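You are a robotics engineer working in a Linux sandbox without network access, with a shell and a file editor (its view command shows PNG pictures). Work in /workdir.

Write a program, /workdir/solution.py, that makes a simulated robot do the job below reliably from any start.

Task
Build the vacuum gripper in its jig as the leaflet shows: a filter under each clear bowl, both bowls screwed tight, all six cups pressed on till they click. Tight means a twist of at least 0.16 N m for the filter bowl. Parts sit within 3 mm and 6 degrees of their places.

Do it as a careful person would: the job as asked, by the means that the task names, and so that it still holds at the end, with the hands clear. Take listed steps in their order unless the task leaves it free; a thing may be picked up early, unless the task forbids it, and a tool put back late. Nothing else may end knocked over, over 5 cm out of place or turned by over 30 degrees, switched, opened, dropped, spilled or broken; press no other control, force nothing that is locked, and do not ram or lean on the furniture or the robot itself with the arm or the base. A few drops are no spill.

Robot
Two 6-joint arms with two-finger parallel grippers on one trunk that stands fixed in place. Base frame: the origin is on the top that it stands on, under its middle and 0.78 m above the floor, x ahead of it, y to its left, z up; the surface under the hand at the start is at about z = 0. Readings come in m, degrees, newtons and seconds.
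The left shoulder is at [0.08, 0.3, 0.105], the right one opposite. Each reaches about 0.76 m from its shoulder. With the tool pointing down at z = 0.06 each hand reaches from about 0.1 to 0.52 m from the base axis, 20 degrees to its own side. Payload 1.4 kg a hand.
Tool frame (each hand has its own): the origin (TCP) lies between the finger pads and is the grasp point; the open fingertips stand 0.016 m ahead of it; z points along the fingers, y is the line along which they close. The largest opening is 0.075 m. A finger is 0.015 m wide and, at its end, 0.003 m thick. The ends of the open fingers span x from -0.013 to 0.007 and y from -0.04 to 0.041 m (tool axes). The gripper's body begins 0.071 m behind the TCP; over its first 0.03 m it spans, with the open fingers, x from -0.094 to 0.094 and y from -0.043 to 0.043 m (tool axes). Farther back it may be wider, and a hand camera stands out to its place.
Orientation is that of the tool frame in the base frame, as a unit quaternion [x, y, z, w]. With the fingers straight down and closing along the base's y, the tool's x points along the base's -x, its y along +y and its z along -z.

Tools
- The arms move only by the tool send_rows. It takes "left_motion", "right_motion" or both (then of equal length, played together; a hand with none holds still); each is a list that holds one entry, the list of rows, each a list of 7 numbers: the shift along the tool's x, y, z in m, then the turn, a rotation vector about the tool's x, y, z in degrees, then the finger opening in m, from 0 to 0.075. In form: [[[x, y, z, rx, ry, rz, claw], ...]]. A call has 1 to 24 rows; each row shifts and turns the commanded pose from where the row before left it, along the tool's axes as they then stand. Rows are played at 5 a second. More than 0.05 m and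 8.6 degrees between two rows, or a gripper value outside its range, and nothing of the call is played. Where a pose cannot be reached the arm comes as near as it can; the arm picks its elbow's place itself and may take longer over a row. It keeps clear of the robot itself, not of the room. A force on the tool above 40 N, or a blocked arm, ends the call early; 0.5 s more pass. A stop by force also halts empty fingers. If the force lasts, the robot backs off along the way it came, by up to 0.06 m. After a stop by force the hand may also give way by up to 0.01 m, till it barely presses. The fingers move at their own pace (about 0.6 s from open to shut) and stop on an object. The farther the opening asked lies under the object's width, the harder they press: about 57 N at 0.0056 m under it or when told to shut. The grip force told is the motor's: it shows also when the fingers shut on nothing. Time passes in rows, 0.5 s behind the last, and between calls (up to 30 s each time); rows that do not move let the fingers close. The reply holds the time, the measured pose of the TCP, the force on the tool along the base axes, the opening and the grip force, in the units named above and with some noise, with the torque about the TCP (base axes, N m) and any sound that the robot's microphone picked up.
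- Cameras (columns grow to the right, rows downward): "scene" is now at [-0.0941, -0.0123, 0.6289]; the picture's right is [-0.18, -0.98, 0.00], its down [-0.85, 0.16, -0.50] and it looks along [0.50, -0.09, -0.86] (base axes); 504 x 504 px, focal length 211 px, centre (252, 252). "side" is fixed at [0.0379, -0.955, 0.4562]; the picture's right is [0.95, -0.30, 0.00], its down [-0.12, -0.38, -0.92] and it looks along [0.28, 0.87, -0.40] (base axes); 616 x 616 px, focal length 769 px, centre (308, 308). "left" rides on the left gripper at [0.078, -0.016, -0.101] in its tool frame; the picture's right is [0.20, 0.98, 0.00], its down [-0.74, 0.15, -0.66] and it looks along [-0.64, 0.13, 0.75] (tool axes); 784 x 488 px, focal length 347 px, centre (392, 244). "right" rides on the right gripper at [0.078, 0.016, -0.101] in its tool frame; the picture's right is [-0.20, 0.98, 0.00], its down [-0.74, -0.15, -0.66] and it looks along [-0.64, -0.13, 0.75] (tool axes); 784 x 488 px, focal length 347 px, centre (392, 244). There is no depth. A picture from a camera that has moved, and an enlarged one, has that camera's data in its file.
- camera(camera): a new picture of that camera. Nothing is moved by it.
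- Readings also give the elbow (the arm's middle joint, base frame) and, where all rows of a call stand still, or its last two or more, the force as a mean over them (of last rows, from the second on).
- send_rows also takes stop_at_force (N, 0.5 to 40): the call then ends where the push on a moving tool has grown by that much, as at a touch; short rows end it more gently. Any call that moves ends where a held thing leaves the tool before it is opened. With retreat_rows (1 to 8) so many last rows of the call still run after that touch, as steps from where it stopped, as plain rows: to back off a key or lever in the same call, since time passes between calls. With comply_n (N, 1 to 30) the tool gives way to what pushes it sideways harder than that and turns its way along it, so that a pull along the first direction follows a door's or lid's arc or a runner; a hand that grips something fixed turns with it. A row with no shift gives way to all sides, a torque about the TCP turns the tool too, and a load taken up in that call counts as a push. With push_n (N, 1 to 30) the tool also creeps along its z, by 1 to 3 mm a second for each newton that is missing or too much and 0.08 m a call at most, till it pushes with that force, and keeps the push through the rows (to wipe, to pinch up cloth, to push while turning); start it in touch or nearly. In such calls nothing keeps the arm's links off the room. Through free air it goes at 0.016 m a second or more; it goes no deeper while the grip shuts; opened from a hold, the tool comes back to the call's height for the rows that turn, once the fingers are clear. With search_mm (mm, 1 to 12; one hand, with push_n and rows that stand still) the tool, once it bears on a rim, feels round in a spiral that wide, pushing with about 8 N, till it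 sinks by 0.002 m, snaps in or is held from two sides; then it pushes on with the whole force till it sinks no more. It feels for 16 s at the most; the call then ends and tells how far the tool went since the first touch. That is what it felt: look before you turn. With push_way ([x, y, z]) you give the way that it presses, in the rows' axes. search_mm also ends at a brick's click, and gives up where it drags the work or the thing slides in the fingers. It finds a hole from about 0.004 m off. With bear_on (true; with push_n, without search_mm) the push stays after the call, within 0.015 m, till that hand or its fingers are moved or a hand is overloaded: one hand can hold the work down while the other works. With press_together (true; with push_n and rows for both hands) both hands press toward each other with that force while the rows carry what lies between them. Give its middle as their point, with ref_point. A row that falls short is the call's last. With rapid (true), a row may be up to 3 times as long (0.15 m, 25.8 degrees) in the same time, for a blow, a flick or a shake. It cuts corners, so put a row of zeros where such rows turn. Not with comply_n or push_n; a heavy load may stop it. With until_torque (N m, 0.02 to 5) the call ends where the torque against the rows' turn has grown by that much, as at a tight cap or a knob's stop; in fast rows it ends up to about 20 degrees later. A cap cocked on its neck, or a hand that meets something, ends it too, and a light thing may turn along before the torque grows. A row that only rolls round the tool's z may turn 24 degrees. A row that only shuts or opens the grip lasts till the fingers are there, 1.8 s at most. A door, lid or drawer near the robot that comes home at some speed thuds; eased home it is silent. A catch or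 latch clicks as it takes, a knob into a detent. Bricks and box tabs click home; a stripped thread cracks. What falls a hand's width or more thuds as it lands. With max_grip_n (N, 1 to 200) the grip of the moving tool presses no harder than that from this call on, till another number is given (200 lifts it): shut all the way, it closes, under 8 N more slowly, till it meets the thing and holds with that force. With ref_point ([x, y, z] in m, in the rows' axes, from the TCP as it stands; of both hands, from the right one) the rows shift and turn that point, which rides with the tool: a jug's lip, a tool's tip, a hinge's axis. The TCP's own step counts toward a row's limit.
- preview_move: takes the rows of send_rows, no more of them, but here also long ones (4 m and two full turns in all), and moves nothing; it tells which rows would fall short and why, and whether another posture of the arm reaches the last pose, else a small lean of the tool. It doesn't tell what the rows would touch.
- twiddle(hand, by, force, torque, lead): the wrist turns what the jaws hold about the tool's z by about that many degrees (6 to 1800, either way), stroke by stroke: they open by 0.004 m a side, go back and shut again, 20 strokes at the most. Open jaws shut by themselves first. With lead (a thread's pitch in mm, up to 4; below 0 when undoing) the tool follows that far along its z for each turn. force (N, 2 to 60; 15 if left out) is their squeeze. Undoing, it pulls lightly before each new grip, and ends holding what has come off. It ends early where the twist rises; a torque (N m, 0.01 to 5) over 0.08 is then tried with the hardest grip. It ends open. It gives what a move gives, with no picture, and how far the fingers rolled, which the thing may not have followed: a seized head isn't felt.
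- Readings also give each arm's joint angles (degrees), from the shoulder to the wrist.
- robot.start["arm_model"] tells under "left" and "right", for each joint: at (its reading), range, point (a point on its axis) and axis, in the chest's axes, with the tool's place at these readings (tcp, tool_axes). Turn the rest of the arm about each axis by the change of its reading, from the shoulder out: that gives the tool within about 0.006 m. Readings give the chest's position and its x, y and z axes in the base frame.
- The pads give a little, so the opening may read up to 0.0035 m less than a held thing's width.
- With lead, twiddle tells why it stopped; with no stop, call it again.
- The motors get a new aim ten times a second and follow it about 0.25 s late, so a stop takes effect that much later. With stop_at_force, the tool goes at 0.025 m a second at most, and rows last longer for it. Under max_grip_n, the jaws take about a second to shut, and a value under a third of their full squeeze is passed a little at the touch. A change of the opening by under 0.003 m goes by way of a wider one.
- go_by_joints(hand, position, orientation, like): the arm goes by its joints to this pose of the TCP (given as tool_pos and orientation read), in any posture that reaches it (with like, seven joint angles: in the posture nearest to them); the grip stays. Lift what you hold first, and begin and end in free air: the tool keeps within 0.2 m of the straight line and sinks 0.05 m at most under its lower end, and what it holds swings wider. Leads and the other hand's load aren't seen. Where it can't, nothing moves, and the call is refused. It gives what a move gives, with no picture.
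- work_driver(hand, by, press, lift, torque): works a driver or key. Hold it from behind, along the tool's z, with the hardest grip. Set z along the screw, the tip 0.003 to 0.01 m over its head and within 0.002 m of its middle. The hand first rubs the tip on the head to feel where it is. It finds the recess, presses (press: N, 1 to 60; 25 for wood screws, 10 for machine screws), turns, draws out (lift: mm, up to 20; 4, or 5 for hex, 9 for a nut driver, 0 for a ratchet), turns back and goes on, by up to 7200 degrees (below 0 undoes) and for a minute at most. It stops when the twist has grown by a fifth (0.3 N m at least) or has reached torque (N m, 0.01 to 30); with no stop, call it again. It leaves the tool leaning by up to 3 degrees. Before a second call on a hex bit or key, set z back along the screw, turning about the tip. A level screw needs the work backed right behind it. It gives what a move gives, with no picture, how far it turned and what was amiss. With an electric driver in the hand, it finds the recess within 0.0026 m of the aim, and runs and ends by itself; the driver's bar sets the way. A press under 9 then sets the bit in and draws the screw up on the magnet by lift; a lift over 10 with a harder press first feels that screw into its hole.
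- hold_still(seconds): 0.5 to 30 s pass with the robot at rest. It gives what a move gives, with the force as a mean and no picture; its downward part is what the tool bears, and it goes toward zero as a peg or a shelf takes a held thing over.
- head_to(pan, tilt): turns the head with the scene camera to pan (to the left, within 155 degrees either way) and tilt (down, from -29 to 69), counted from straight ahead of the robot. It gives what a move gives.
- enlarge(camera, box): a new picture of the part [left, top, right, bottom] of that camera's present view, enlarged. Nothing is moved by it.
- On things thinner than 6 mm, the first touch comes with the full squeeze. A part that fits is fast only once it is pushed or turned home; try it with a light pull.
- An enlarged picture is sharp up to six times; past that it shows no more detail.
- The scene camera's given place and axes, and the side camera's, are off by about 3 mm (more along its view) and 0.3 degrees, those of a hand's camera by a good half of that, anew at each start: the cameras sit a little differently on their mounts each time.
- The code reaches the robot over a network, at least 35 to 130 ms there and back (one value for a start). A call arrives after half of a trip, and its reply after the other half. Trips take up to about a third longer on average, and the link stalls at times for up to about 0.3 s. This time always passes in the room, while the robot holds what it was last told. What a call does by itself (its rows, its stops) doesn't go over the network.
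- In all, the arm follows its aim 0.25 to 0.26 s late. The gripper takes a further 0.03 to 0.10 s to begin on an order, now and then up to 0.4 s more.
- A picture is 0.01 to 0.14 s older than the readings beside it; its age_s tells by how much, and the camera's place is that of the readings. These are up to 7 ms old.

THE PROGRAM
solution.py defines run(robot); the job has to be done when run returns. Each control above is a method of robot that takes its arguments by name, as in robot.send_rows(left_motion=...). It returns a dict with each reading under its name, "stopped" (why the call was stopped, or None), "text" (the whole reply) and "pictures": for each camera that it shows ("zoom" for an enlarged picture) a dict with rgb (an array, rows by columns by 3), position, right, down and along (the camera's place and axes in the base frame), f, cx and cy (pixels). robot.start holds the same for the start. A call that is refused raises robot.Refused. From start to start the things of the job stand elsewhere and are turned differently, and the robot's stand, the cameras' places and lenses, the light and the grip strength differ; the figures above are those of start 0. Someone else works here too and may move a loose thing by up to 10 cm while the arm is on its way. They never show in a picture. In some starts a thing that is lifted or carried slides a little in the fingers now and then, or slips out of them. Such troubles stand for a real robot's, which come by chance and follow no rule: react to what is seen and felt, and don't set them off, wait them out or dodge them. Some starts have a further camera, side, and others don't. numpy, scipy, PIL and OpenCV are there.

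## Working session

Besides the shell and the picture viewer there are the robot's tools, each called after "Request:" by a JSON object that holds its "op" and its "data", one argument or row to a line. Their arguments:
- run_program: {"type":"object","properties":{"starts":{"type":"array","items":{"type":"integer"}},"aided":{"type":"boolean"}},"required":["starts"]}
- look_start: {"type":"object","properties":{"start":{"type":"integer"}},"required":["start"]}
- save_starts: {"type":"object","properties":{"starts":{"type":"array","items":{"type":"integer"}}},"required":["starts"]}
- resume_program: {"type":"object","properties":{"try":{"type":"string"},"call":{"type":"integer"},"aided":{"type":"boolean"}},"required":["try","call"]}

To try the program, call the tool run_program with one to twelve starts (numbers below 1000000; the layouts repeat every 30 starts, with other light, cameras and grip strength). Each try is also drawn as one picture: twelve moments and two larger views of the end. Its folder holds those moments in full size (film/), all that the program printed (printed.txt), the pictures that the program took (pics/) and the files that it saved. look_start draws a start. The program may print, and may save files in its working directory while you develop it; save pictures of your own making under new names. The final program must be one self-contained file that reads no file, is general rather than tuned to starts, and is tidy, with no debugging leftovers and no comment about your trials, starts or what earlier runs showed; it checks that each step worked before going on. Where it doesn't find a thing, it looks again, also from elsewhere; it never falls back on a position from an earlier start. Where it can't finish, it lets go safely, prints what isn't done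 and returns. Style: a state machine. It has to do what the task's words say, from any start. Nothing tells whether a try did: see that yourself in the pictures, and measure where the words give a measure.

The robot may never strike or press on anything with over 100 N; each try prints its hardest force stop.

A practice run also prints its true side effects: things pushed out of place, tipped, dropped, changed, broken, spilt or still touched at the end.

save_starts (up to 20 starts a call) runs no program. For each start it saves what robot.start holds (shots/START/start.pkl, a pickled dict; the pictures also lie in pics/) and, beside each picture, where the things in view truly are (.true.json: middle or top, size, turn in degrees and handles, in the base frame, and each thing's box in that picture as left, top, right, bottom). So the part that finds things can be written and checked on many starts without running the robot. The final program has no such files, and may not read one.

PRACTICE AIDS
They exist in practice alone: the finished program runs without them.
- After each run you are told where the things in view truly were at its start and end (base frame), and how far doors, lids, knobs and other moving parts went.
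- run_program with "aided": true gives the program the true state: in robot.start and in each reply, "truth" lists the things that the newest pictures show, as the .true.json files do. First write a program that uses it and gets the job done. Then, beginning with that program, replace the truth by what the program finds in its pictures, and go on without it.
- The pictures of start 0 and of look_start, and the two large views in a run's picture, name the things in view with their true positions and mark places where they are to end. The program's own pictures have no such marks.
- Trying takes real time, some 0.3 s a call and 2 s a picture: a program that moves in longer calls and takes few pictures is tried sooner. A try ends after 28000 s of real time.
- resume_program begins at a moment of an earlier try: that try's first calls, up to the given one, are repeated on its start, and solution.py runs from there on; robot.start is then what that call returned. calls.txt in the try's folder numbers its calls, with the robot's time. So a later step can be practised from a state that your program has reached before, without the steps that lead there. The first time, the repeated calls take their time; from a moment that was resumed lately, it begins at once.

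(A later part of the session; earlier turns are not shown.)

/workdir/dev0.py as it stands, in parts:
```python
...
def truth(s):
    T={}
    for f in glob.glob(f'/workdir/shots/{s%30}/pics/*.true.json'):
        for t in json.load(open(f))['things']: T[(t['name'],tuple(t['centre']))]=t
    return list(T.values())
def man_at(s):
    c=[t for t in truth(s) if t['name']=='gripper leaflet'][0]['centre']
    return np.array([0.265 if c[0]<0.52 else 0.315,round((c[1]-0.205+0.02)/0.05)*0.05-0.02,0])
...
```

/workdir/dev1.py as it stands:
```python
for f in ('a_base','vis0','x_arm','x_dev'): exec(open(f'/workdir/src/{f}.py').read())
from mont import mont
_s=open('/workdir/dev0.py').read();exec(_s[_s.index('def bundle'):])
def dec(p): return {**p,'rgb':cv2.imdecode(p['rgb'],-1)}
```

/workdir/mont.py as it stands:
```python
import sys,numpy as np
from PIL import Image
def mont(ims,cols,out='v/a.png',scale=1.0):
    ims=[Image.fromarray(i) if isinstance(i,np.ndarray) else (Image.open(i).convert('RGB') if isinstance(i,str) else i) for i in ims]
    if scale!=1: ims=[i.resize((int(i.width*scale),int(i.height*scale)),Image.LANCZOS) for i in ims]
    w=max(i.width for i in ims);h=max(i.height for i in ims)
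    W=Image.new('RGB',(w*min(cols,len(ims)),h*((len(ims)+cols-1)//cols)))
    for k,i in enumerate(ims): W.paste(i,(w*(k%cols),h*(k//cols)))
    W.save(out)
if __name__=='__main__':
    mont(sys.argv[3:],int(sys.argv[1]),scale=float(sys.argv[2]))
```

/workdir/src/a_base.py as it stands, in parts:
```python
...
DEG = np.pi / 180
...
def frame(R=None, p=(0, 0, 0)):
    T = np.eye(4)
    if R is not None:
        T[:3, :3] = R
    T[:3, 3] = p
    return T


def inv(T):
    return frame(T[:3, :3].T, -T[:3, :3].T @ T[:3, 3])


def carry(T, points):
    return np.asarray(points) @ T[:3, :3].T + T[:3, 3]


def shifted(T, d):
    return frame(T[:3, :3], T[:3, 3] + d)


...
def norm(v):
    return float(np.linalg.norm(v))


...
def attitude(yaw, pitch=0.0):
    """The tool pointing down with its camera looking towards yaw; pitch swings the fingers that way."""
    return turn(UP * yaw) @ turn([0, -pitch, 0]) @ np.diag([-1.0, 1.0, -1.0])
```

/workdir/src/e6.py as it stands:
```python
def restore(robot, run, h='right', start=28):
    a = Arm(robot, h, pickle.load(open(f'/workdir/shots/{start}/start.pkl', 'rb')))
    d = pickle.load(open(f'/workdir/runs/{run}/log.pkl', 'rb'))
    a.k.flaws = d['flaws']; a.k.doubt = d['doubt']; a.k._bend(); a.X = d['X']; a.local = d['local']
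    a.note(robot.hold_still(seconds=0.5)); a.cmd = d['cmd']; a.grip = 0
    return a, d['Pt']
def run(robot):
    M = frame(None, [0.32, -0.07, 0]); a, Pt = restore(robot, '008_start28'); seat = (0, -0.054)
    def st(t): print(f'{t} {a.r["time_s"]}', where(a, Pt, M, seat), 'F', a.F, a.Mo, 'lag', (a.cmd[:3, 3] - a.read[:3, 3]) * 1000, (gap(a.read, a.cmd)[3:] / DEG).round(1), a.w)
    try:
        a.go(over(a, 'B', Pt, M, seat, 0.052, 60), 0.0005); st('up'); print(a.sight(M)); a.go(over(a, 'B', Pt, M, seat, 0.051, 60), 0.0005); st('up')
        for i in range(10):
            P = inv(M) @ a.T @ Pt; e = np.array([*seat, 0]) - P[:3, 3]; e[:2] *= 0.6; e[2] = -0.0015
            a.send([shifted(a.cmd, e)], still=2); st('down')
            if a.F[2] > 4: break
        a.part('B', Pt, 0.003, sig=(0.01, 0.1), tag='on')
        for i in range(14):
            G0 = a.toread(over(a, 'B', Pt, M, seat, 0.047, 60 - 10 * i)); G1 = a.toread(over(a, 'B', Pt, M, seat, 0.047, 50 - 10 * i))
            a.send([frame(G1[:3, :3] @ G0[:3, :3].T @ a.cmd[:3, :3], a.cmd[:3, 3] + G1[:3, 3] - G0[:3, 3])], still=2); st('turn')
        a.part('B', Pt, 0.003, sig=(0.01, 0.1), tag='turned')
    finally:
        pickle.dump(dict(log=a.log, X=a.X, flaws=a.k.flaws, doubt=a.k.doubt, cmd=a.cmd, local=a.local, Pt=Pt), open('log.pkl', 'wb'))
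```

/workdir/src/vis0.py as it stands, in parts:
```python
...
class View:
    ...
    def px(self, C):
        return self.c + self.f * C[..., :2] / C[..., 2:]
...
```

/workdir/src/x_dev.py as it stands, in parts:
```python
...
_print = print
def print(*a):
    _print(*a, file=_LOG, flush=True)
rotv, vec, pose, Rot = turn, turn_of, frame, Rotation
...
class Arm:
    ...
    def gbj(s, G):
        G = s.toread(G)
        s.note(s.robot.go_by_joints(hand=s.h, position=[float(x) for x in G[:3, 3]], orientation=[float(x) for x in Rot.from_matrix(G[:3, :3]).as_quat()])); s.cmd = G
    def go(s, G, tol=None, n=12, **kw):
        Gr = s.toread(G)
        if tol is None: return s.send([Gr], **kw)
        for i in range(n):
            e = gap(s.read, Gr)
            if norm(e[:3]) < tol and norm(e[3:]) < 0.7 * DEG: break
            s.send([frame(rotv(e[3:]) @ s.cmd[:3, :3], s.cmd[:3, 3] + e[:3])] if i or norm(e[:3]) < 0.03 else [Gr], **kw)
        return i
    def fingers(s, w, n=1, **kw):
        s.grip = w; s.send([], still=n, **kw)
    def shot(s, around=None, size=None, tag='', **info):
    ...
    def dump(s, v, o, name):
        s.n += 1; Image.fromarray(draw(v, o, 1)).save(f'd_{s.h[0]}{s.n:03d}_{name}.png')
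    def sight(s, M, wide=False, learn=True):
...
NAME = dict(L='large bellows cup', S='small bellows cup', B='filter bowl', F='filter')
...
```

View /workdir/v/a.png

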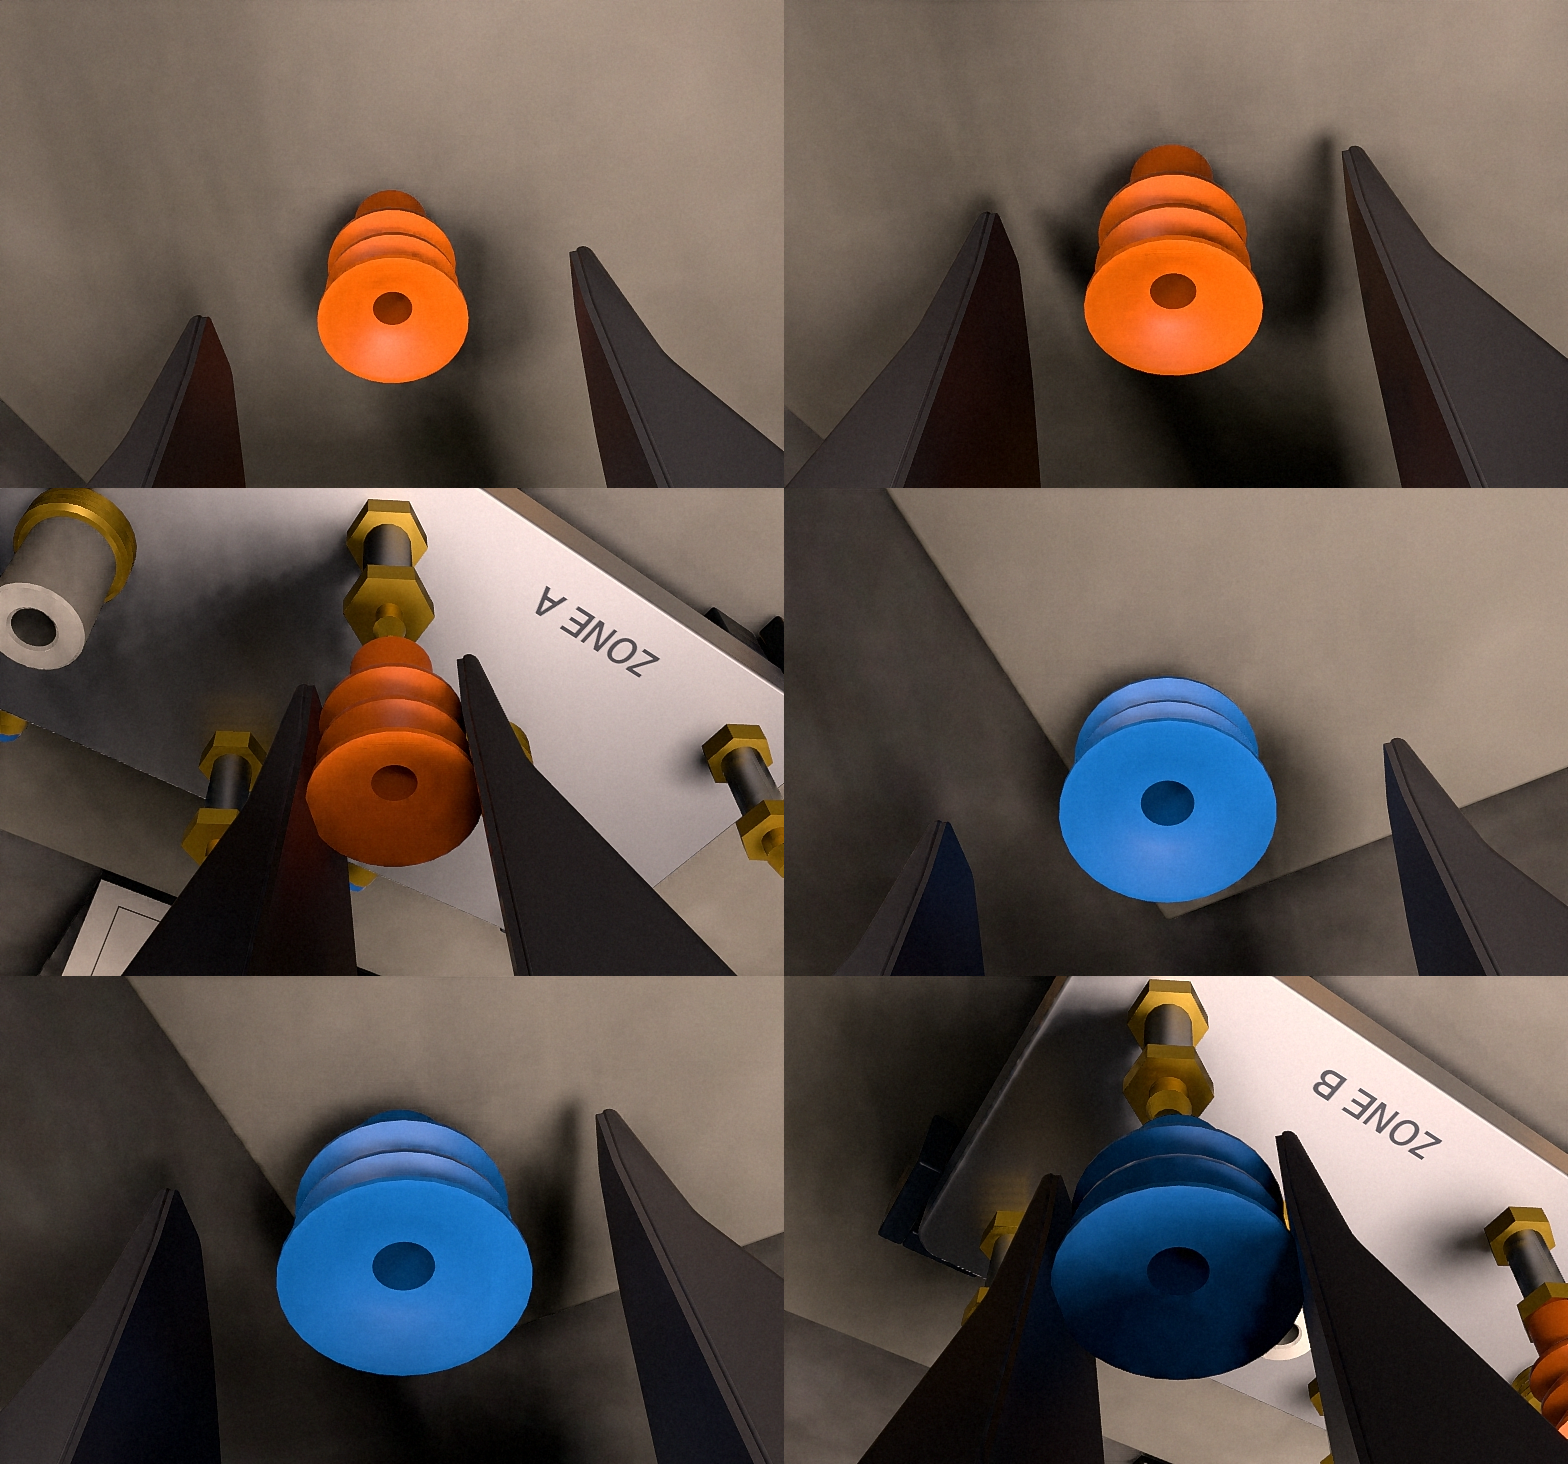

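```bash
cd /workdir; cat runs/011_start0/log.txt; python - <<'E'
exec(open('/workdir/dev1.py').read())
import pickle
out=pickle.load(open('runs/011_start0/log.pkl','rb'))['out']
ims=[]
for i,o in enumerate(out):
    v=View(dec(o['pic']));im=(255*(v.rgb/255.)**0.5).astype(np.uint8).copy()
    T=inv(v.T)@o['T']
    def line(a,b,c):
        p=v.px(carry(T,np.array([a,b])/1000));cv2.line(im,tuple(p[0].astype(int).tolist()),tuple(p[1].astype(int).tolist()),c,1,cv2.LINE_AA)
    if i<2:
        y=-o['w']*500
        for x in range(-100,101,20): line([x,y,20],[x,y,-200],(255,255,0) if x==0 else (0,160,0))
        for z in range(-200,21,20): line([-100,y,z],[100,y,z],(255,255,0) if z==0 else (0,160,0))
    else:
        for y in range(-60,61,20): line([0,y,20],[0,y,-120],(255,255,0) if y==0 else (0,160,0))
        for z in range(-120,21,20): line([0,-60,z],[0,60,z],(255,255,0) if z==0 else (0,160,0))
    ims.append(im)
print(len(ims),ims[0].shape)
mont(ims[:6],3)
E
```

```text
cal (array([-1.99, -1.21, -0.01, -1.04, -1.76,  0.38]), np.int64(311))
cal (array([-1.01,  3.66, -0.06,  0.22, -0.11,  0.32]), np.int64(198))
cal (array([ 0.11,  1.44,  0.62,  0.2 , -0.12,  0.05]), np.int64(303))
cal (array([-0.44, -0.03, -0.53,  0.04,  0.02,  0.  ]), np.int64(387))
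unreachable
unreachable
5 (616, 616, 3)
```

View /workdir/v/a.png

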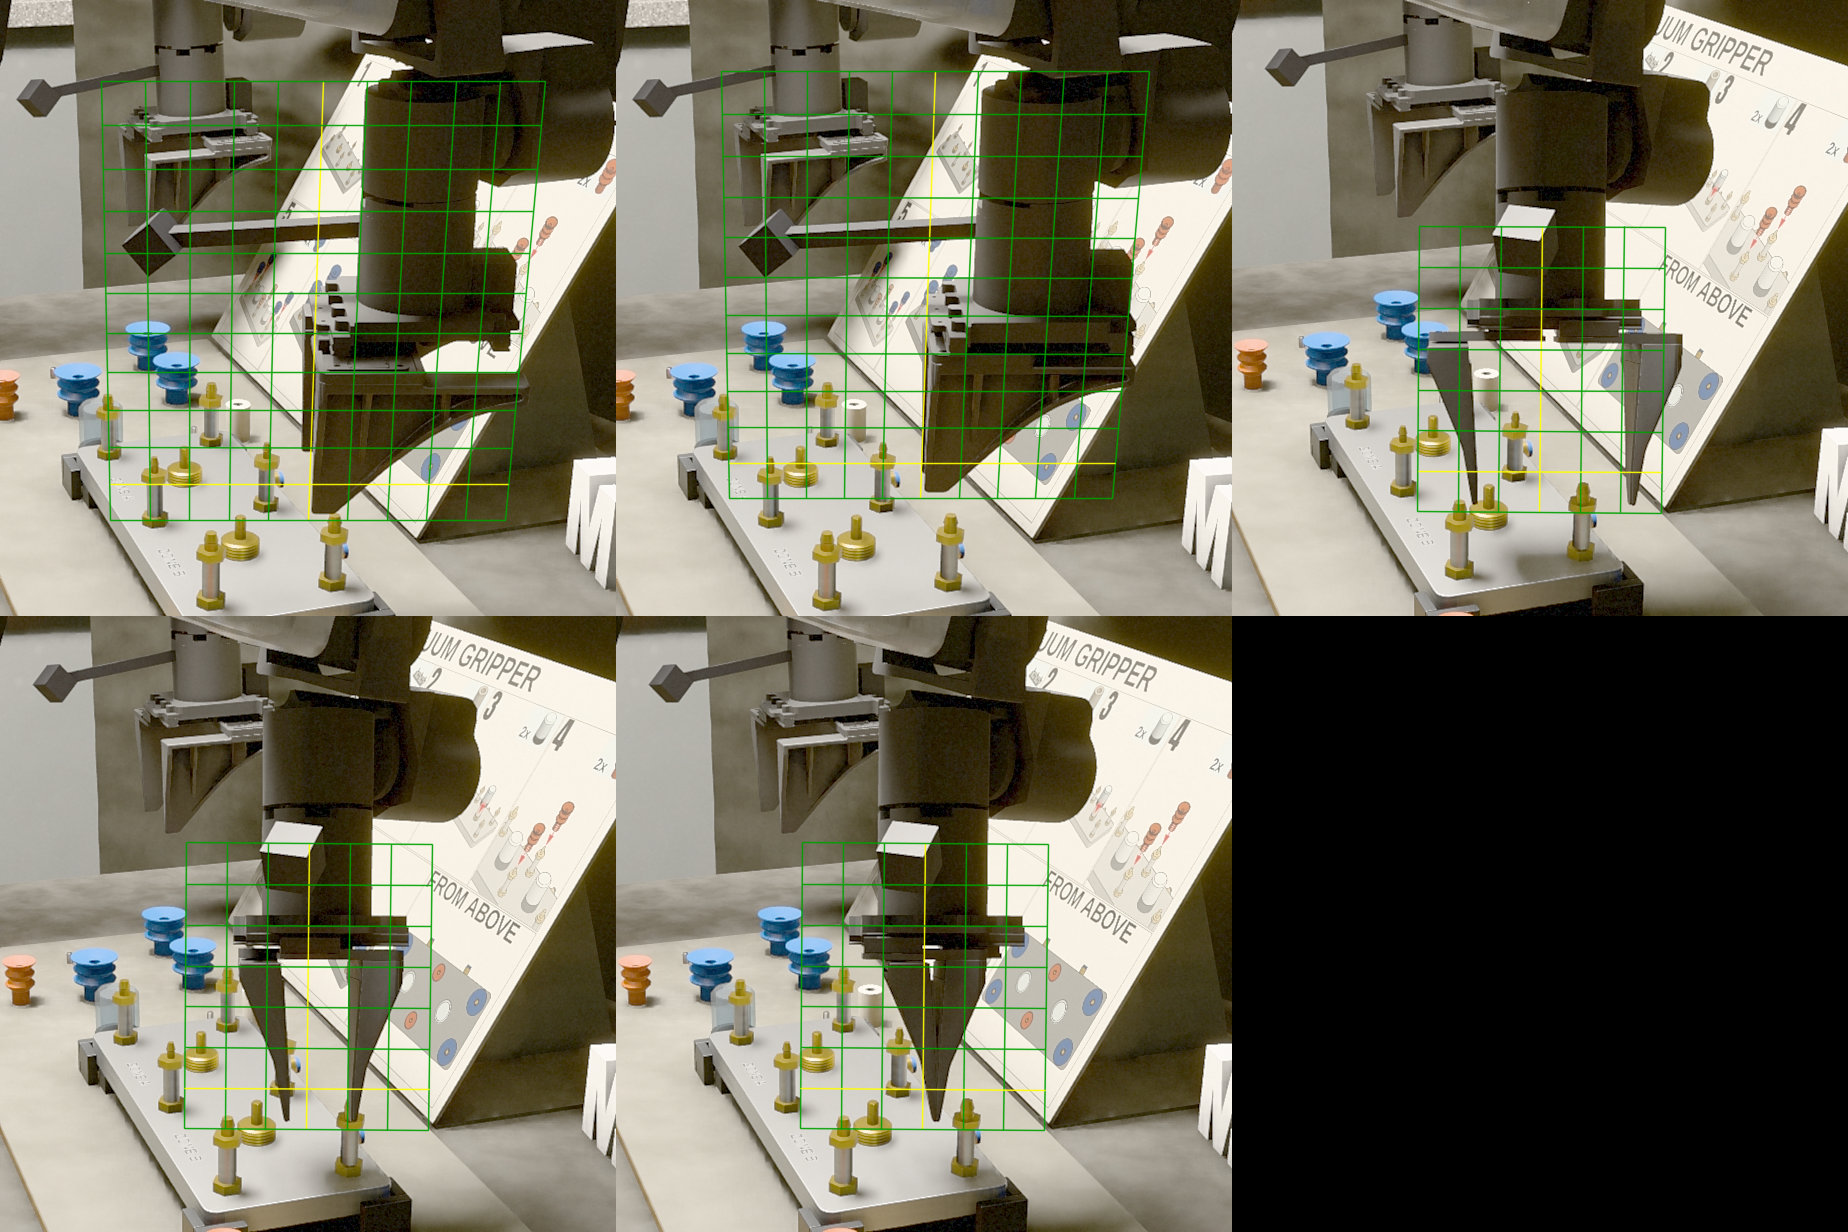

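```bash
cd /workdir
python - <<'E'
exec(open('/workdir/dev1.py').read())
import pickle
for s in range(30):
    M=man_at(s);st=pickle.load(open(f'shots/{s}/start.pkl','rb'));p=st['pictures']['scene']
    T=truth(s);d={t['name']:t for t in T}
    ly=[(t['name'][:5],t['tilt'],t['centre']) for t in T if t['name'] in NAME.values() and t['tilt']>5]
    P=np.array([t['centre'] for t in T if t['name'] in NAME.values()])
    def rel(n): return (np.array(d[n]['centre'][:2])-M[:2]).round(3) if n in d else None
    m=np.array(d['letter m']['centre'])
    lf=P[np.abs(P[:,1]-M[1]-0.205)<0.23]
    if s<6 or ly: print(s,M[:2],np.round(p['position'],2),round(p['f']),p['rgb'].shape[:2],st['head pan, tilt'] if 'head pan, tilt' in st else '',rel('letter m'),rel('letter box'),ly)
    print('  ',s,'dM %.3f'%np.linalg.norm(P[:,:2]-m[:2],axis=1).min(),'leaf %.3f'%(M[0]+0.138-lf[:,0].max()),'xmax %.3f'%P[:,0].max(),end='' if s%3<2 else '\n')
m=st['arm_model']['right']
for k in m: print(k,np.round(m[k],4).tolist())
E
```

```text
0 [ 0.32 -0.12] [-0.09 -0.01  0.63] 211 (504, 504) [-10.6, 59.7] [ 0.25 -0.07] [ 0.35 -0.36] []Traceback (most recent call last):
  File "<stdin>", line 12, in <module>
TypeError: print() got an unexpected keyword argument 'end'
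```

```bash
cd /workdir; python - <<'E'
exec(open('/workdir/dev1.py').read())
import pickle
ims=[]
for s in (4,15,21):
    ims+=[dec(t)['rgb'] for t in pickle.load(open(f'runs/006_start{s}/log.pkl','rb'))['tiles']]
mont(ims,4,scale=0.9)
E
```

```text
(no output)
```

View /workdir/v/a.png

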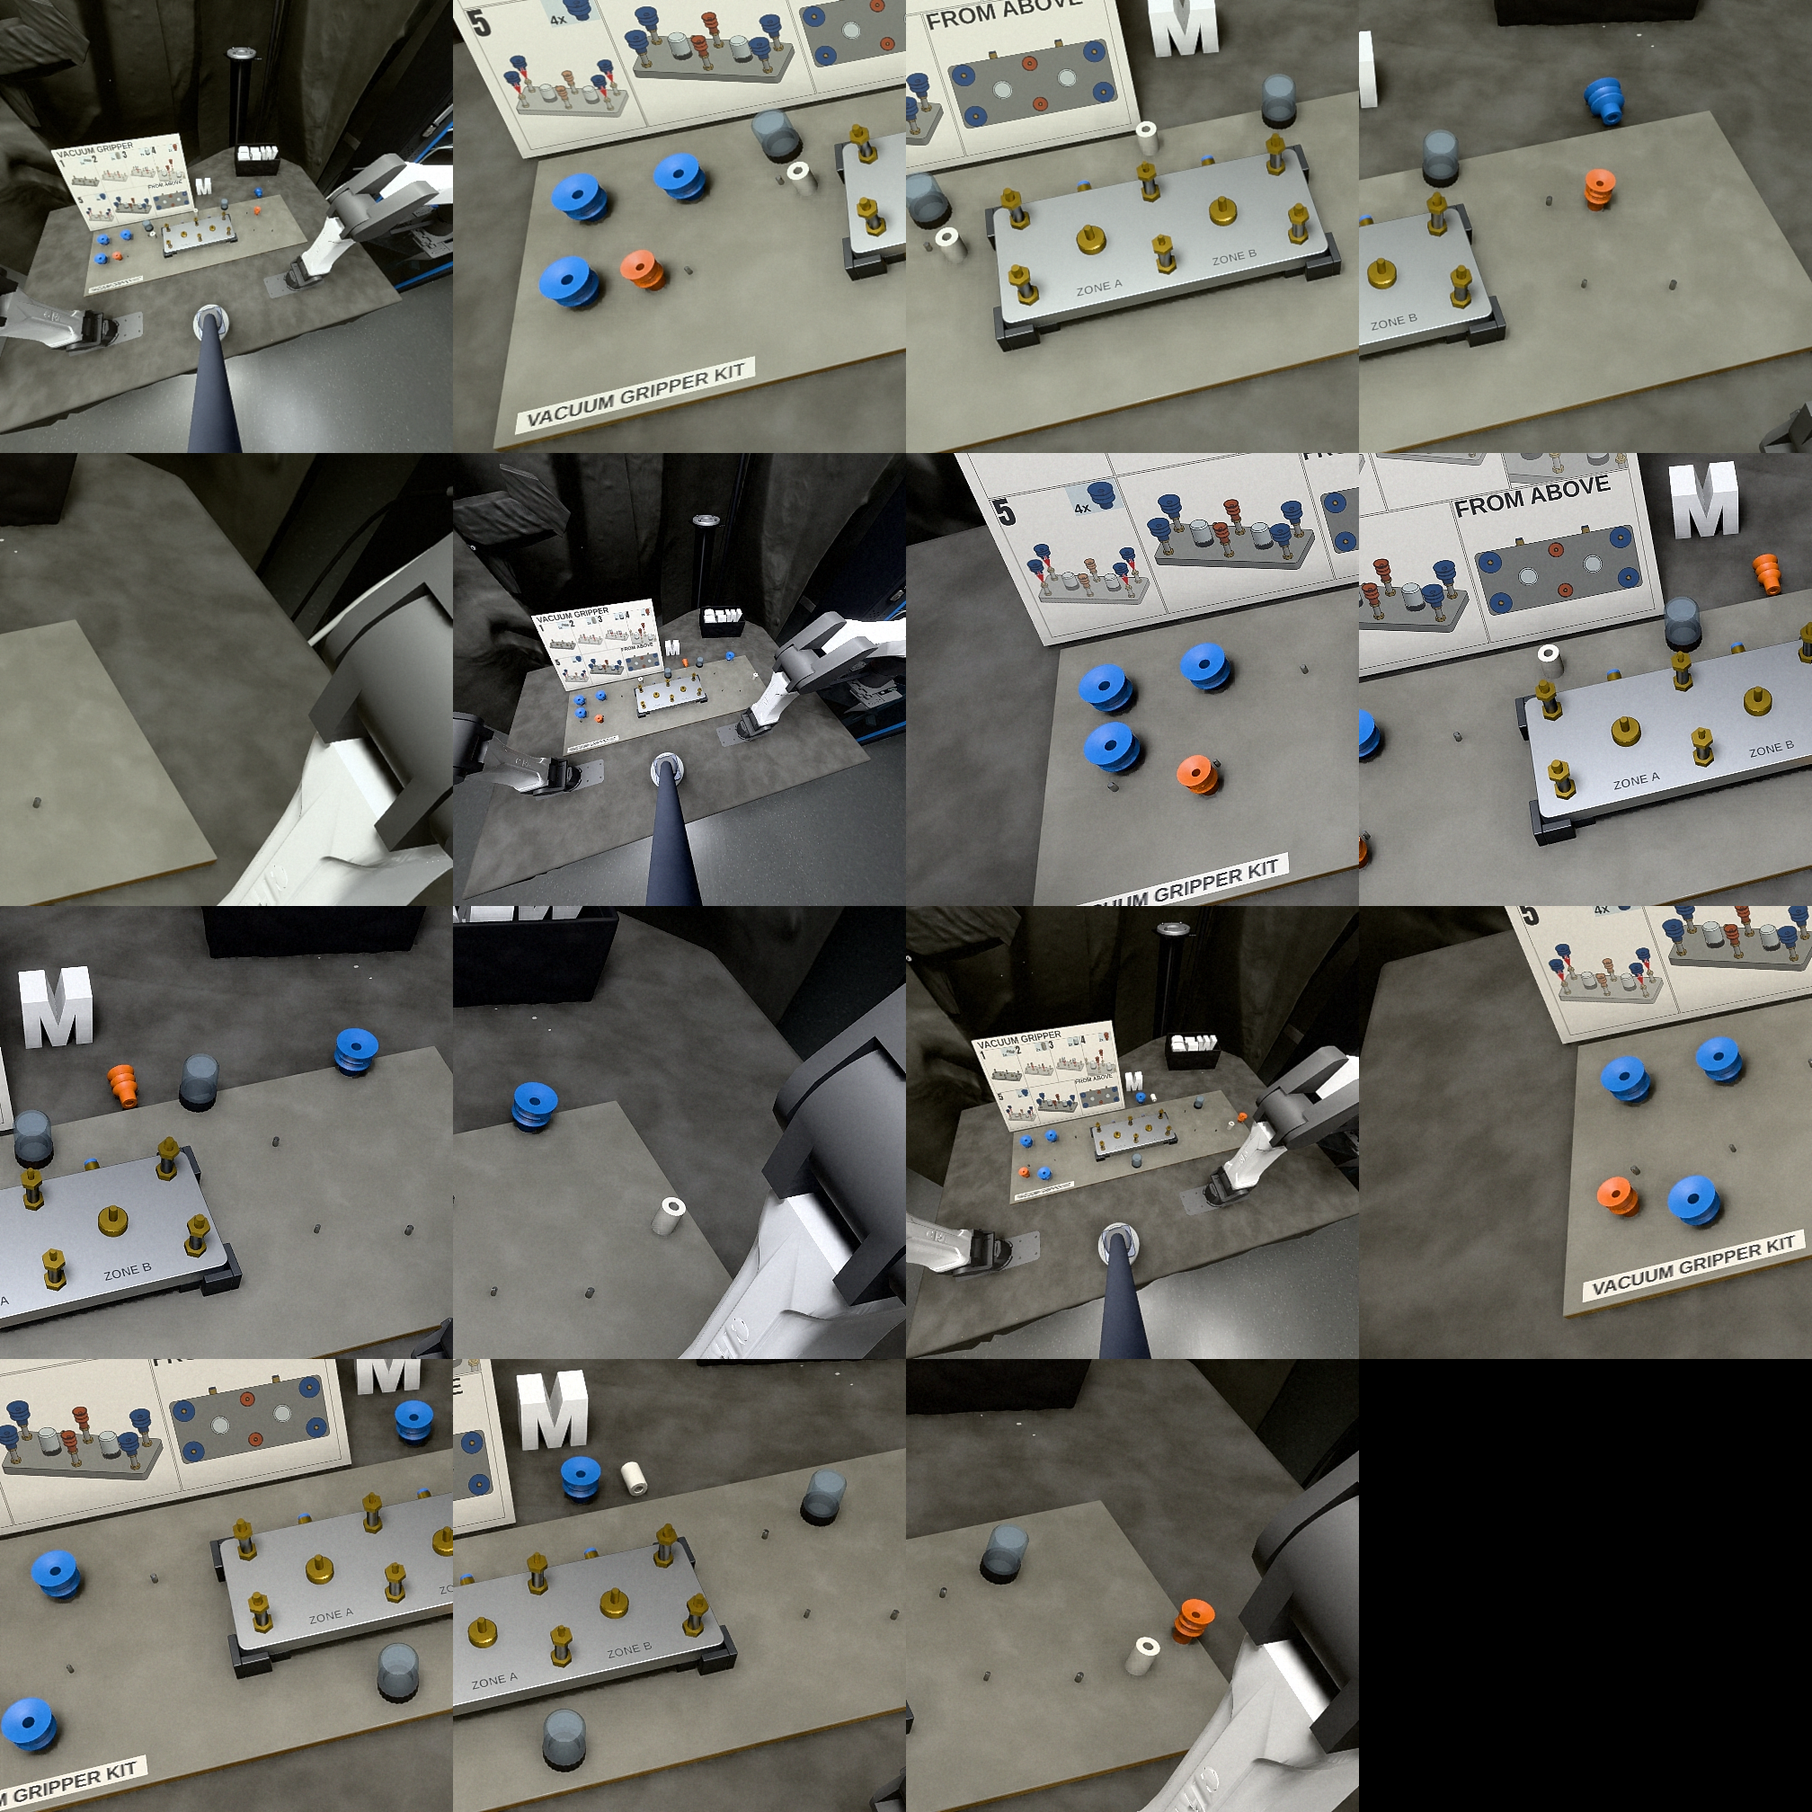

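```bash
cd /workdir; sed -i 's/^def print(\*a):/def print(*a, **k):/; s/_print(\*a, file=_LOG, flush=True)/_print(*a, file=_LOG, flush=True, **k)/' src/x_dev.py
python - <<'E'
s=open('src/e6.py').read()
s=s[:s.index('def run')]+'''
def run(robot):
    M = frame(None, [0.32, -0.07, 0]); a, Pt = restore(robot, '010_start28')
    try:
        a.fingers(0.05, 4); a.go(shifted(a.T, [0, 0, 0.06])); a.fingers(0.075, 2)
        for seat, kind, z in (((-0.036, 0), 'S', 0.073), ((-0.036, -0.108), 'L', 0.073)):
            for yaw, pit, back in ((40, 10, 0.035), (60, 35, 0.06), (90, 48, 0.07), (20, 40, 0.07), (70, -15, 0.04)):
                R = attitude(yaw * DEG, pit * DEG); a.local = np.eye(4)
                p = carry(M, [*seat, 0.1]) - R[:, 2] * back; p[2] = max(p[2], 0.14)
                try: a.gbj(frame(R, p))
                except Exception as e: print(e); continue
                print(a.sight(M, True))
                a.shot(carry(inv(a.T) @ M, [*seat, 0.085]), 0.035, tag='cup', kind=kind, seat=seat)
    finally:
        pickle.dump(dict(log=a.log, X=a.X, flaws=a.k.flaws, doubt=a.k.doubt, cmd=a.cmd, local=a.local, Pt=Pt), open('log.pkl', 'wb'))
'''
open('src/e9.py','w').write(s)
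exec(open('/workdir/dev1.py').read())
import pickle
for s in range(30):
    M=man_at(s);st=pickle.load(open(f'shots/{s}/start.pkl','rb'));p=st['pictures']['scene']
    T=truth(s);d={t['name']:t for t in T}
    ly=[(t['name'][:5],t['tilt'],t['centre']) for t in T if t['name'] in NAME.values() and t['tilt']>5]
    P=np.array([t['centre'] for t in T if t['name'] in NAME.values()])
    m=np.array(d['letter m']['centre'])
    lf=P[np.abs(P[:,1]-M[1]-0.205)<0.23]
    if s<4 or ly: print(s,M[:2],np.round(p['position'],2),round(p['f']),st['head pan, tilt'],ly)
    print('  ',s,'dM %.3f'%np.linalg.norm(P[:,:2]-m[:2],axis=1).min(),'leaf %.3f'%(M[0]+0.138-lf[:,0].max()),'dx %.3f'%(P[:,0].max()-M[0]),end='' if s%3<2 else '\n')
m=st['arm_model']['right']
for k in m: print(k,np.round(m[k],4).tolist())
E
cat src/a_base.py src/vis0.py src/x_arm.py src/x_dev.py src/e9.py > solution.py; tail -1 runs/010_start28/calls.txt
```

```text
0 [ 0.32 -0.12] [-0.09 -0.01  0.63] 211 [-10.6, 59.7] []
   0 dM 0.215 leaf 0.058 dx 0.1201 [ 0.27 -0.12] [-0.09 -0.02  0.64] 208 [-12.9, 54.5] []
   1 dM 0.141 leaf 0.078 dx 0.1172 [ 0.27 -0.07] [-0.09 -0.01  0.64] 216 [-10.1, 51.9] []
   2 dM 0.216 leaf 0.030 dx 0.108
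3 [ 0.32 -0.17] [-0.1  -0.01  0.63] 204 [-4.6, 61.4] []
   3 dM 0.117 leaf 0.025 dx 0.1294 [ 0.32 -0.02] [-0.09  0.    0.63] 211 [3.3, 59.2] [('large', 86, [0.47, -0.324, 0.016])]
   4 dM 0.144 leaf 0.028 dx 0.155   5 dM 0.082 leaf 0.078 dx 0.228
533 560.8 s send_rowsTraceback (most recent call last):
  File "<stdin>", line 26, in <module>
KeyError: 'letter m'
```

Request:
{"op": "resume_program", "data": {
  "try": "010_start28",
  "call": 533
}}

```text
start 28: the program ran to its end; ended at 578 s after 28 calls; force stops 0; side effects: none; picture: runs/012_start28/film.png
truly, at the start (base frame, m): filter middle [0.266, 0.095, 0.023], turned -59.0 degrees; filter middle [0.311, -0.242, 0.023], turned -128.0 degrees; filter bowl middle [0.239, 0.275, 0.031], turned 147.0 degrees; filter bowl middle [0.42, -0.338, 0.031], turned -121.0 degrees; large bellows cup middle [0.375, 0.275, 0.026], turned -90.0 degrees; small bellows cup middle [0.243, 0.222, 0.026], turned 176.0 degrees; large bellows cup middle [0.375, 0.195, 0.026], turned -90.0 degrees; large bellows cup middle [0.295, 0.275, 0.026], turned -90.0 degrees; small bellows cup middle [0.317, -0.372, 0.026], turned -33.0 degrees; large bellows cup middle [0.398, -0.447, 0.026], turned -173.0 degrees; gripper leaflet middle [0.55, 0.135, 0.133], turned -90.0 degrees; letter m middle [0.561, -0.138, 0.03], turned -98.0 degrees; letter r middle [0.641, -0.354, 0.072], turned -101.0 degrees; gripper manifold middle [0.324, -0.07, 0.046], turned -90.0 degrees; gripper kit board middle [0.315, -0.07, 0.016], turned -90.0 degrees; capital letter s middle [0.692, -0.368, 0.072], turned -105.0 degrees
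truly, at the end (base frame, m): filter middle [0.266, 0.095, 0.023], turned -59.0 degrees; filter middle [0.315, -0.123, 0.063], turned -105.0 degrees; filter bowl middle [0.239, 0.275, 0.031], turned 147.0 degrees; filter bowl middle [0.315, -0.124, 0.061], turned -61.0 degrees; large bellows cup middle [0.375, 0.275, 0.026], turned -90.0 degrees; small bellows cup middle [0.243, 0.222, 0.026], turned 176.0 degrees; large bellows cup middle [0.375, 0.195, 0.026], turned -90.0 degrees; large bellows cup middle [0.295, 0.275, 0.026], turned -90.0 degrees; small bellows cup middle [0.279, -0.069, 0.09], turned 28.0 degrees; large bellows cup middle [0.278, -0.177, 0.09], turned -113.0 degrees; gripper manifold middle [0.324, -0.07, 0.046], turned -90.0 degrees; gripper kit board middle [0.315, -0.07, 0.016], turned -90.0 degrees; gripper leaflet middle [0.55, 0.135, 0.133], turned -90.0 degrees; letter m middle [0.561, -0.138, 0.03], turned -98.0 degrees; letter r middle [0.641, -0.354, 0.072], turned -101.0 degrees
```

```bash
cd /workdir; cat runs/012_start28/log.txt; python - <<'E'
exec(open('/workdir/dev1.py').read())
import pickle
for s in range(30):
    M=man_at(s);st=pickle.load(open(f'shots/{s}/start.pkl','rb'));p=st['pictures']['scene']
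    T=truth(s)
    P=np.array([t['centre'] for t in T if t['name'] in NAME.values()])
    lf=P[np.abs(P[:,1]-M[1]-0.205)<0.23]
    print(s,'dM %.0f'%(1000*np.linalg.norm(P[:,:2]-M[:2]-[.246,-.068],axis=1).min()),'leaf %.0f'%(1000*(M[0]+0.138-lf[:,0].max())),'dx %.0f'%(1000*(P[:,0].max()-M[0])),[t['tilt'] for t in T if t['name'] in NAME.values() and t['tilt']>2],end=' | ')
m=st['arm_model']['right'];print()
for k in m: print(k,np.round(m[k],4).tolist())
L=pickle.load(open('runs/012_start28/log.pkl','rb'))['log']
mont([dec(l['pic'])['rgb'] for l in L if l['tag']=='cup'],3,scale=0.7)
E
```

```text
(array([-0.26, -0.58, -0.65, -0.09,  0.18,  0.36]), np.int64(282))
(array([ 0.74,  0.96, -0.07, -0.13,  0.08,  0.29]), np.int64(192))
(array([ 0.38,  0.39,  0.07, -0.13,  0.08,  0.01]), np.int64(137))
(array([ 1.03, -0.49, -0.12, -0.1 ,  0.1 ,  0.31]), np.int64(294))
unreachable
(array([ 0.43, -0.61,  0.41, -0.15, -0.02,  0.33]), np.int64(173))
(array([ 0.84, -0.26, -0.66,  0.01,  0.14,  0.11]), np.int64(197))
(array([ 0.63, -0.93, -0.85, -0.01, -0.13,  0.35]), np.int64(146))
(array([ 0.53, -0.32, -0.05,  0.03,  0.04,  0.03]), np.int64(239))
unreachable
0 dM 215 leaf 58 dx 120 [] | 1 dM 141 leaf 78 dx 117 [] | 2 dM 216 leaf 30 dx 108 [] | 3 dM 117 leaf 25 dx 129 [] | 4 dM 144 leaf 28 dx 155 [86] | 5 dM 82 leaf 78 dx 228 [] | 6 dM 122 leaf 36 dx 129 [] | 7 dM 80 leaf 78 dx 181 [] | 8 dM 120 leaf 78 dx 157 [] | 9 dM 316 leaf 78 dx 60 [] | 10 dM 121 leaf 78 dx 129 [] | 11 dM 138 leaf 78 dx 119 [] | 12 dM 221 leaf 77 dx 95 [] | 13 dM 135 leaf 78 dx 156 [] | 14 dM 131 leaf 78 dx 115 [] | 15 dM 103 leaf 35 dx 151 [87] | 16 dM 118 leaf 35 dx 128 [] | 17 dM 76 leaf 37 dx 219 [] | 18 dM 83 leaf 34 dx 171 [] | 19 dM 94 leaf 27 dx 164 [87] | 20 dM 70 leaf 29 dx 176 [] | 21 dM 87 leaf 78 dx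 159 [90] | 22 dM 195 leaf 40 dx 176 [] | 23 dM 209 leaf 27 dx 111 [] | 24 dM 177 leaf 78 dx 116 [] | 25 dM 100 leaf 44 dx 215 [] | 26 dM 244 leaf 78 dx 112 [] | 27 dM 107 leaf 78 dx 154 [87] | 28 dM 245 leaf 78 dx 105 [] | 29 dM 177 leaf 26 dx 112 [] | 
at [0.47, 26.11, 0.0, 72.69, 82.8, 89.77, 0.62]
range [[-148.0, 173.0], [-88.0, 118.0], [0.0, 0.0], [2.0, 175.0], [-88.0, 88.0], [2.0, 178.0], [-118.0, 118.0]]
point [[0.06, -0.3, -0.0409], [0.08, -0.2998, 0.0], [0.08, -0.2998, 0.0], [0.1962, -0.2989, 0.2371], [0.4475, -0.2968, 0.2589], [0.4849, -0.2965, 0.1838], [0.4444, -0.2967, 0.1496]]
axis [[0.0, 0.0, 1.0], [-0.0082, 1.0, 0.0], [0.0, 0.0, 0.0], [-0.0082, 1.0, 0.0], [-0.0082, 1.0, 0.0], [-0.9996, -0.0082, 0.0279], [-0.0279, 0.0037, -0.9996]]Traceback (most recent call last):
  File "<stdin>", line 10, in <module>
    return _wrapfunc(a, 'round', decimals=decimals, out=out)
    return _wrapit(obj, method, *args, **kwds)
    result = getattr(arr, method)(*args, **kwds)
numpy._core._exceptions._UFuncOutputCastingError: Cannot cast ufunc 'multiply' output from dtype('float64') to dtype('bool') with casting rule 'same_kind'
```

View /workdir/v/a.png

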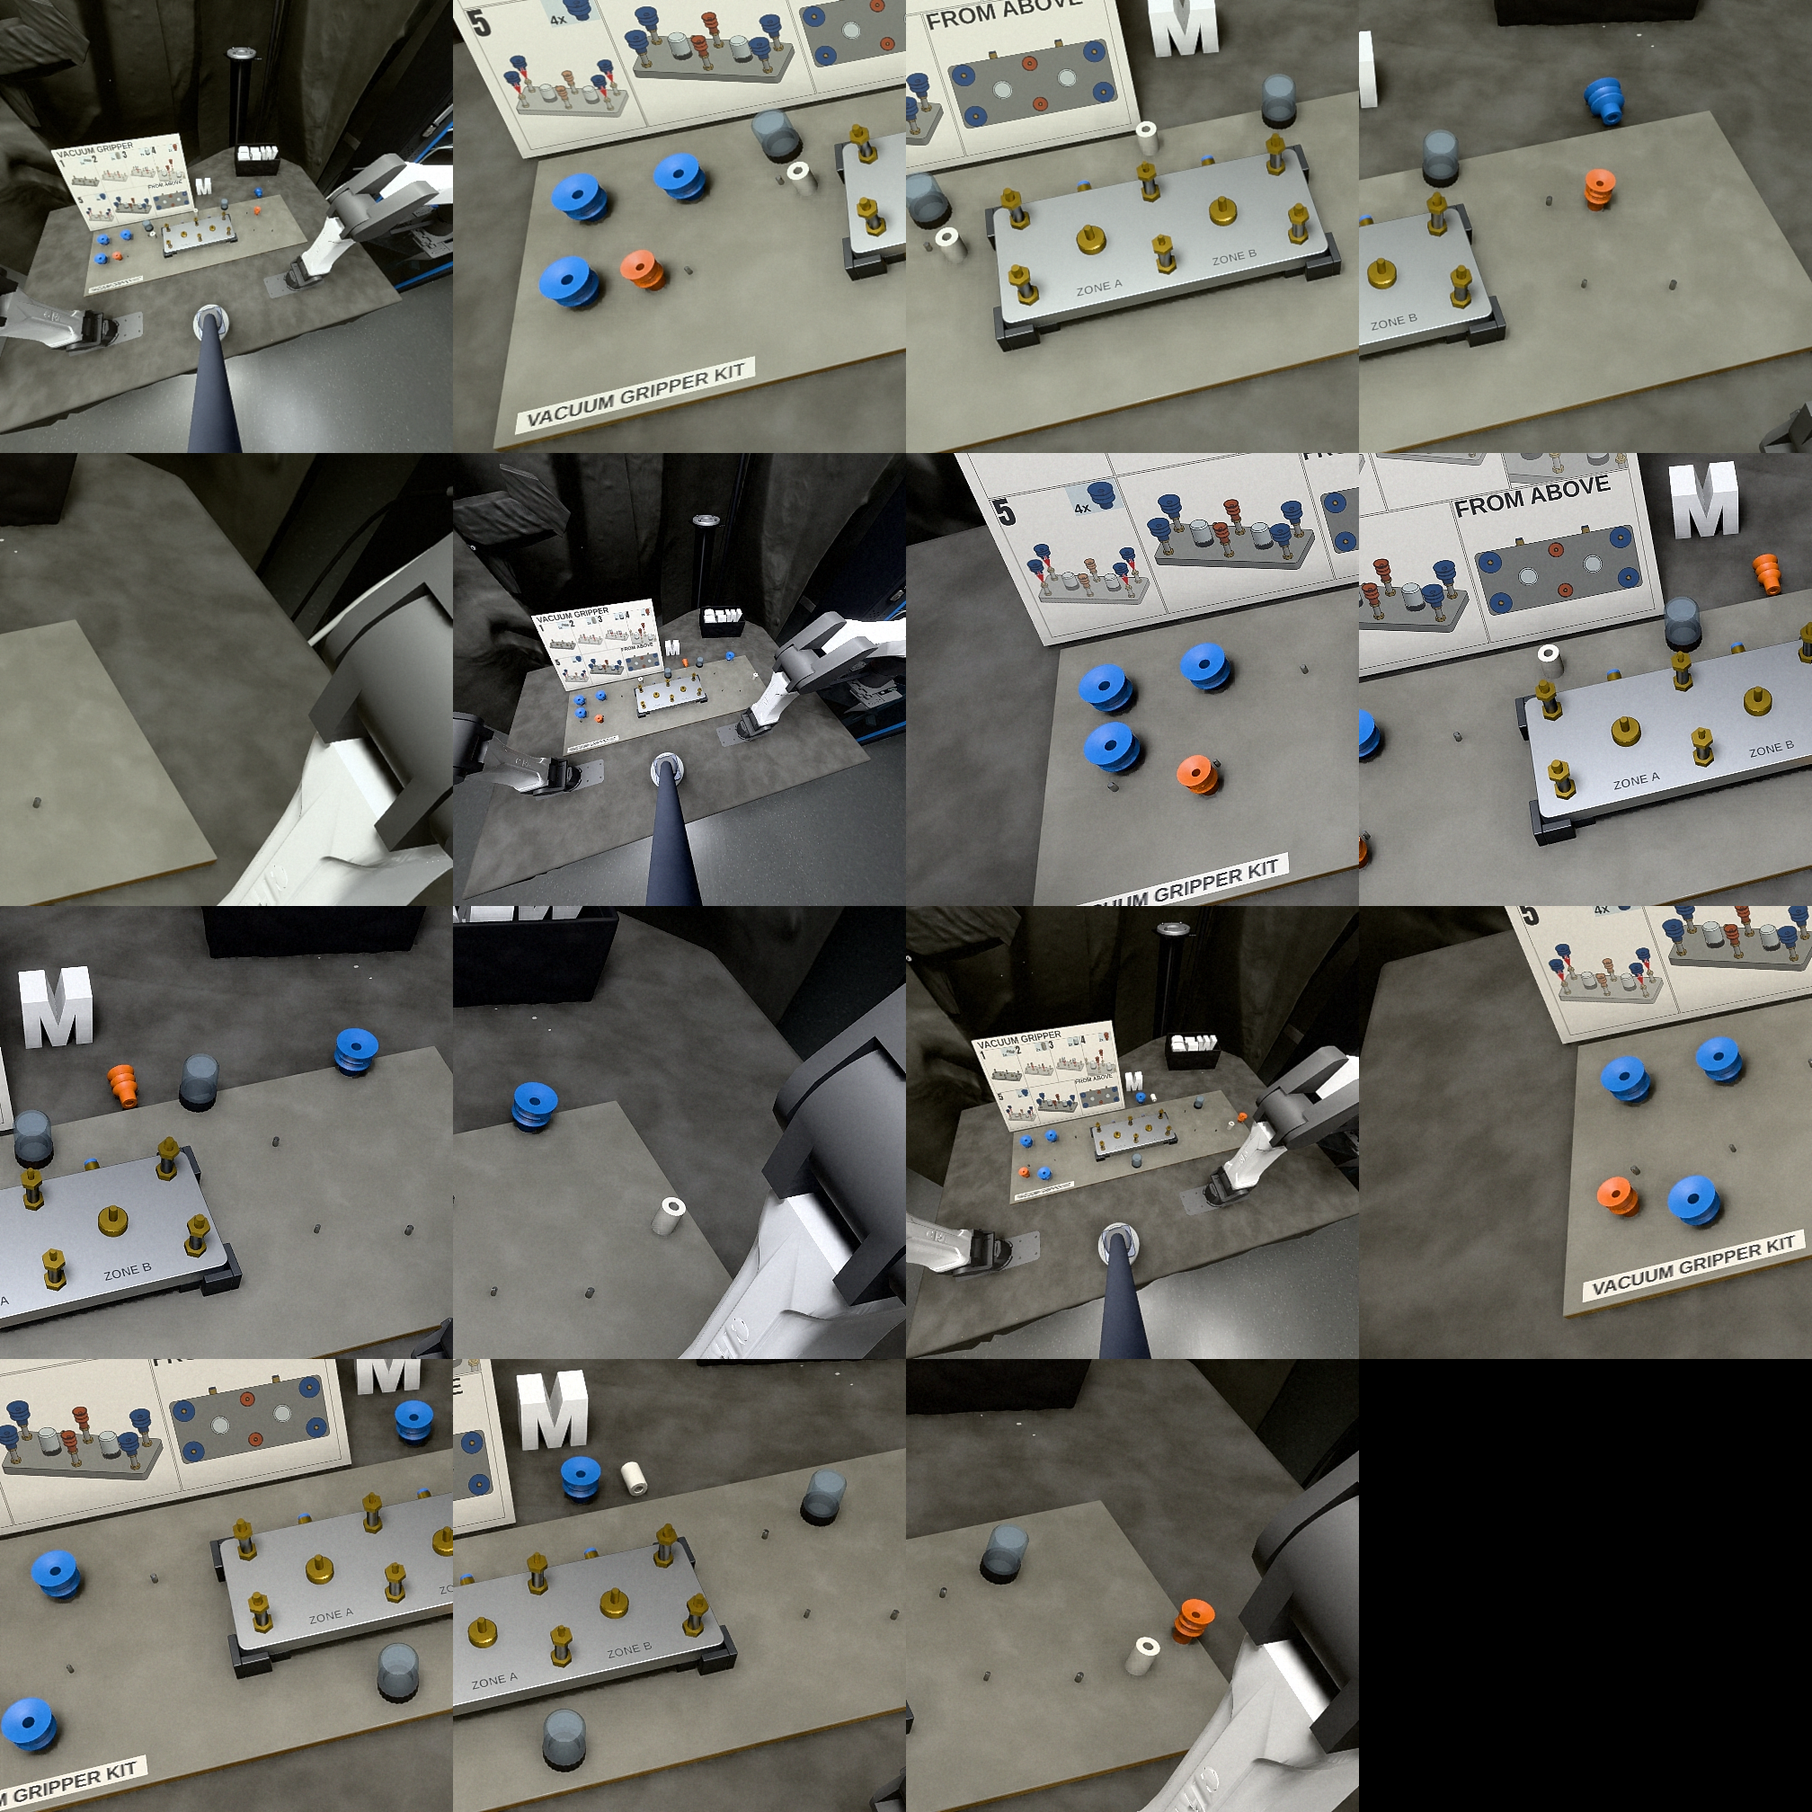

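```bash
cd /workdir; python - <<'E'
exec(open('/workdir/dev1.py').read())
import pickle
m=pickle.load(open(f'shots/0/start.pkl','rb'))['arm_model']['right'];print({k:m[k] for k in m if k not in('at','range','point','axis')})
L=pickle.load(open('runs/012_start28/log.pkl','rb'))['log']
ims=[]
for l in L:
    if l['tag']=='cup':
        im=dec(l['pic'])['rgb'];ims.append(im[40:450,190:600])
mont(ims,4,scale=0.9)
E
```

```text
{'slides': [False, False, False, False, False, False, False], 'tcp': [0.3968, -0.2962, 0.016], 'tool_axes': [[-0.9995, 0.0037, 0.0322], [0.0039, 1.0, 0.0058], [-0.0322, 0.0059, -0.9995]]}
```

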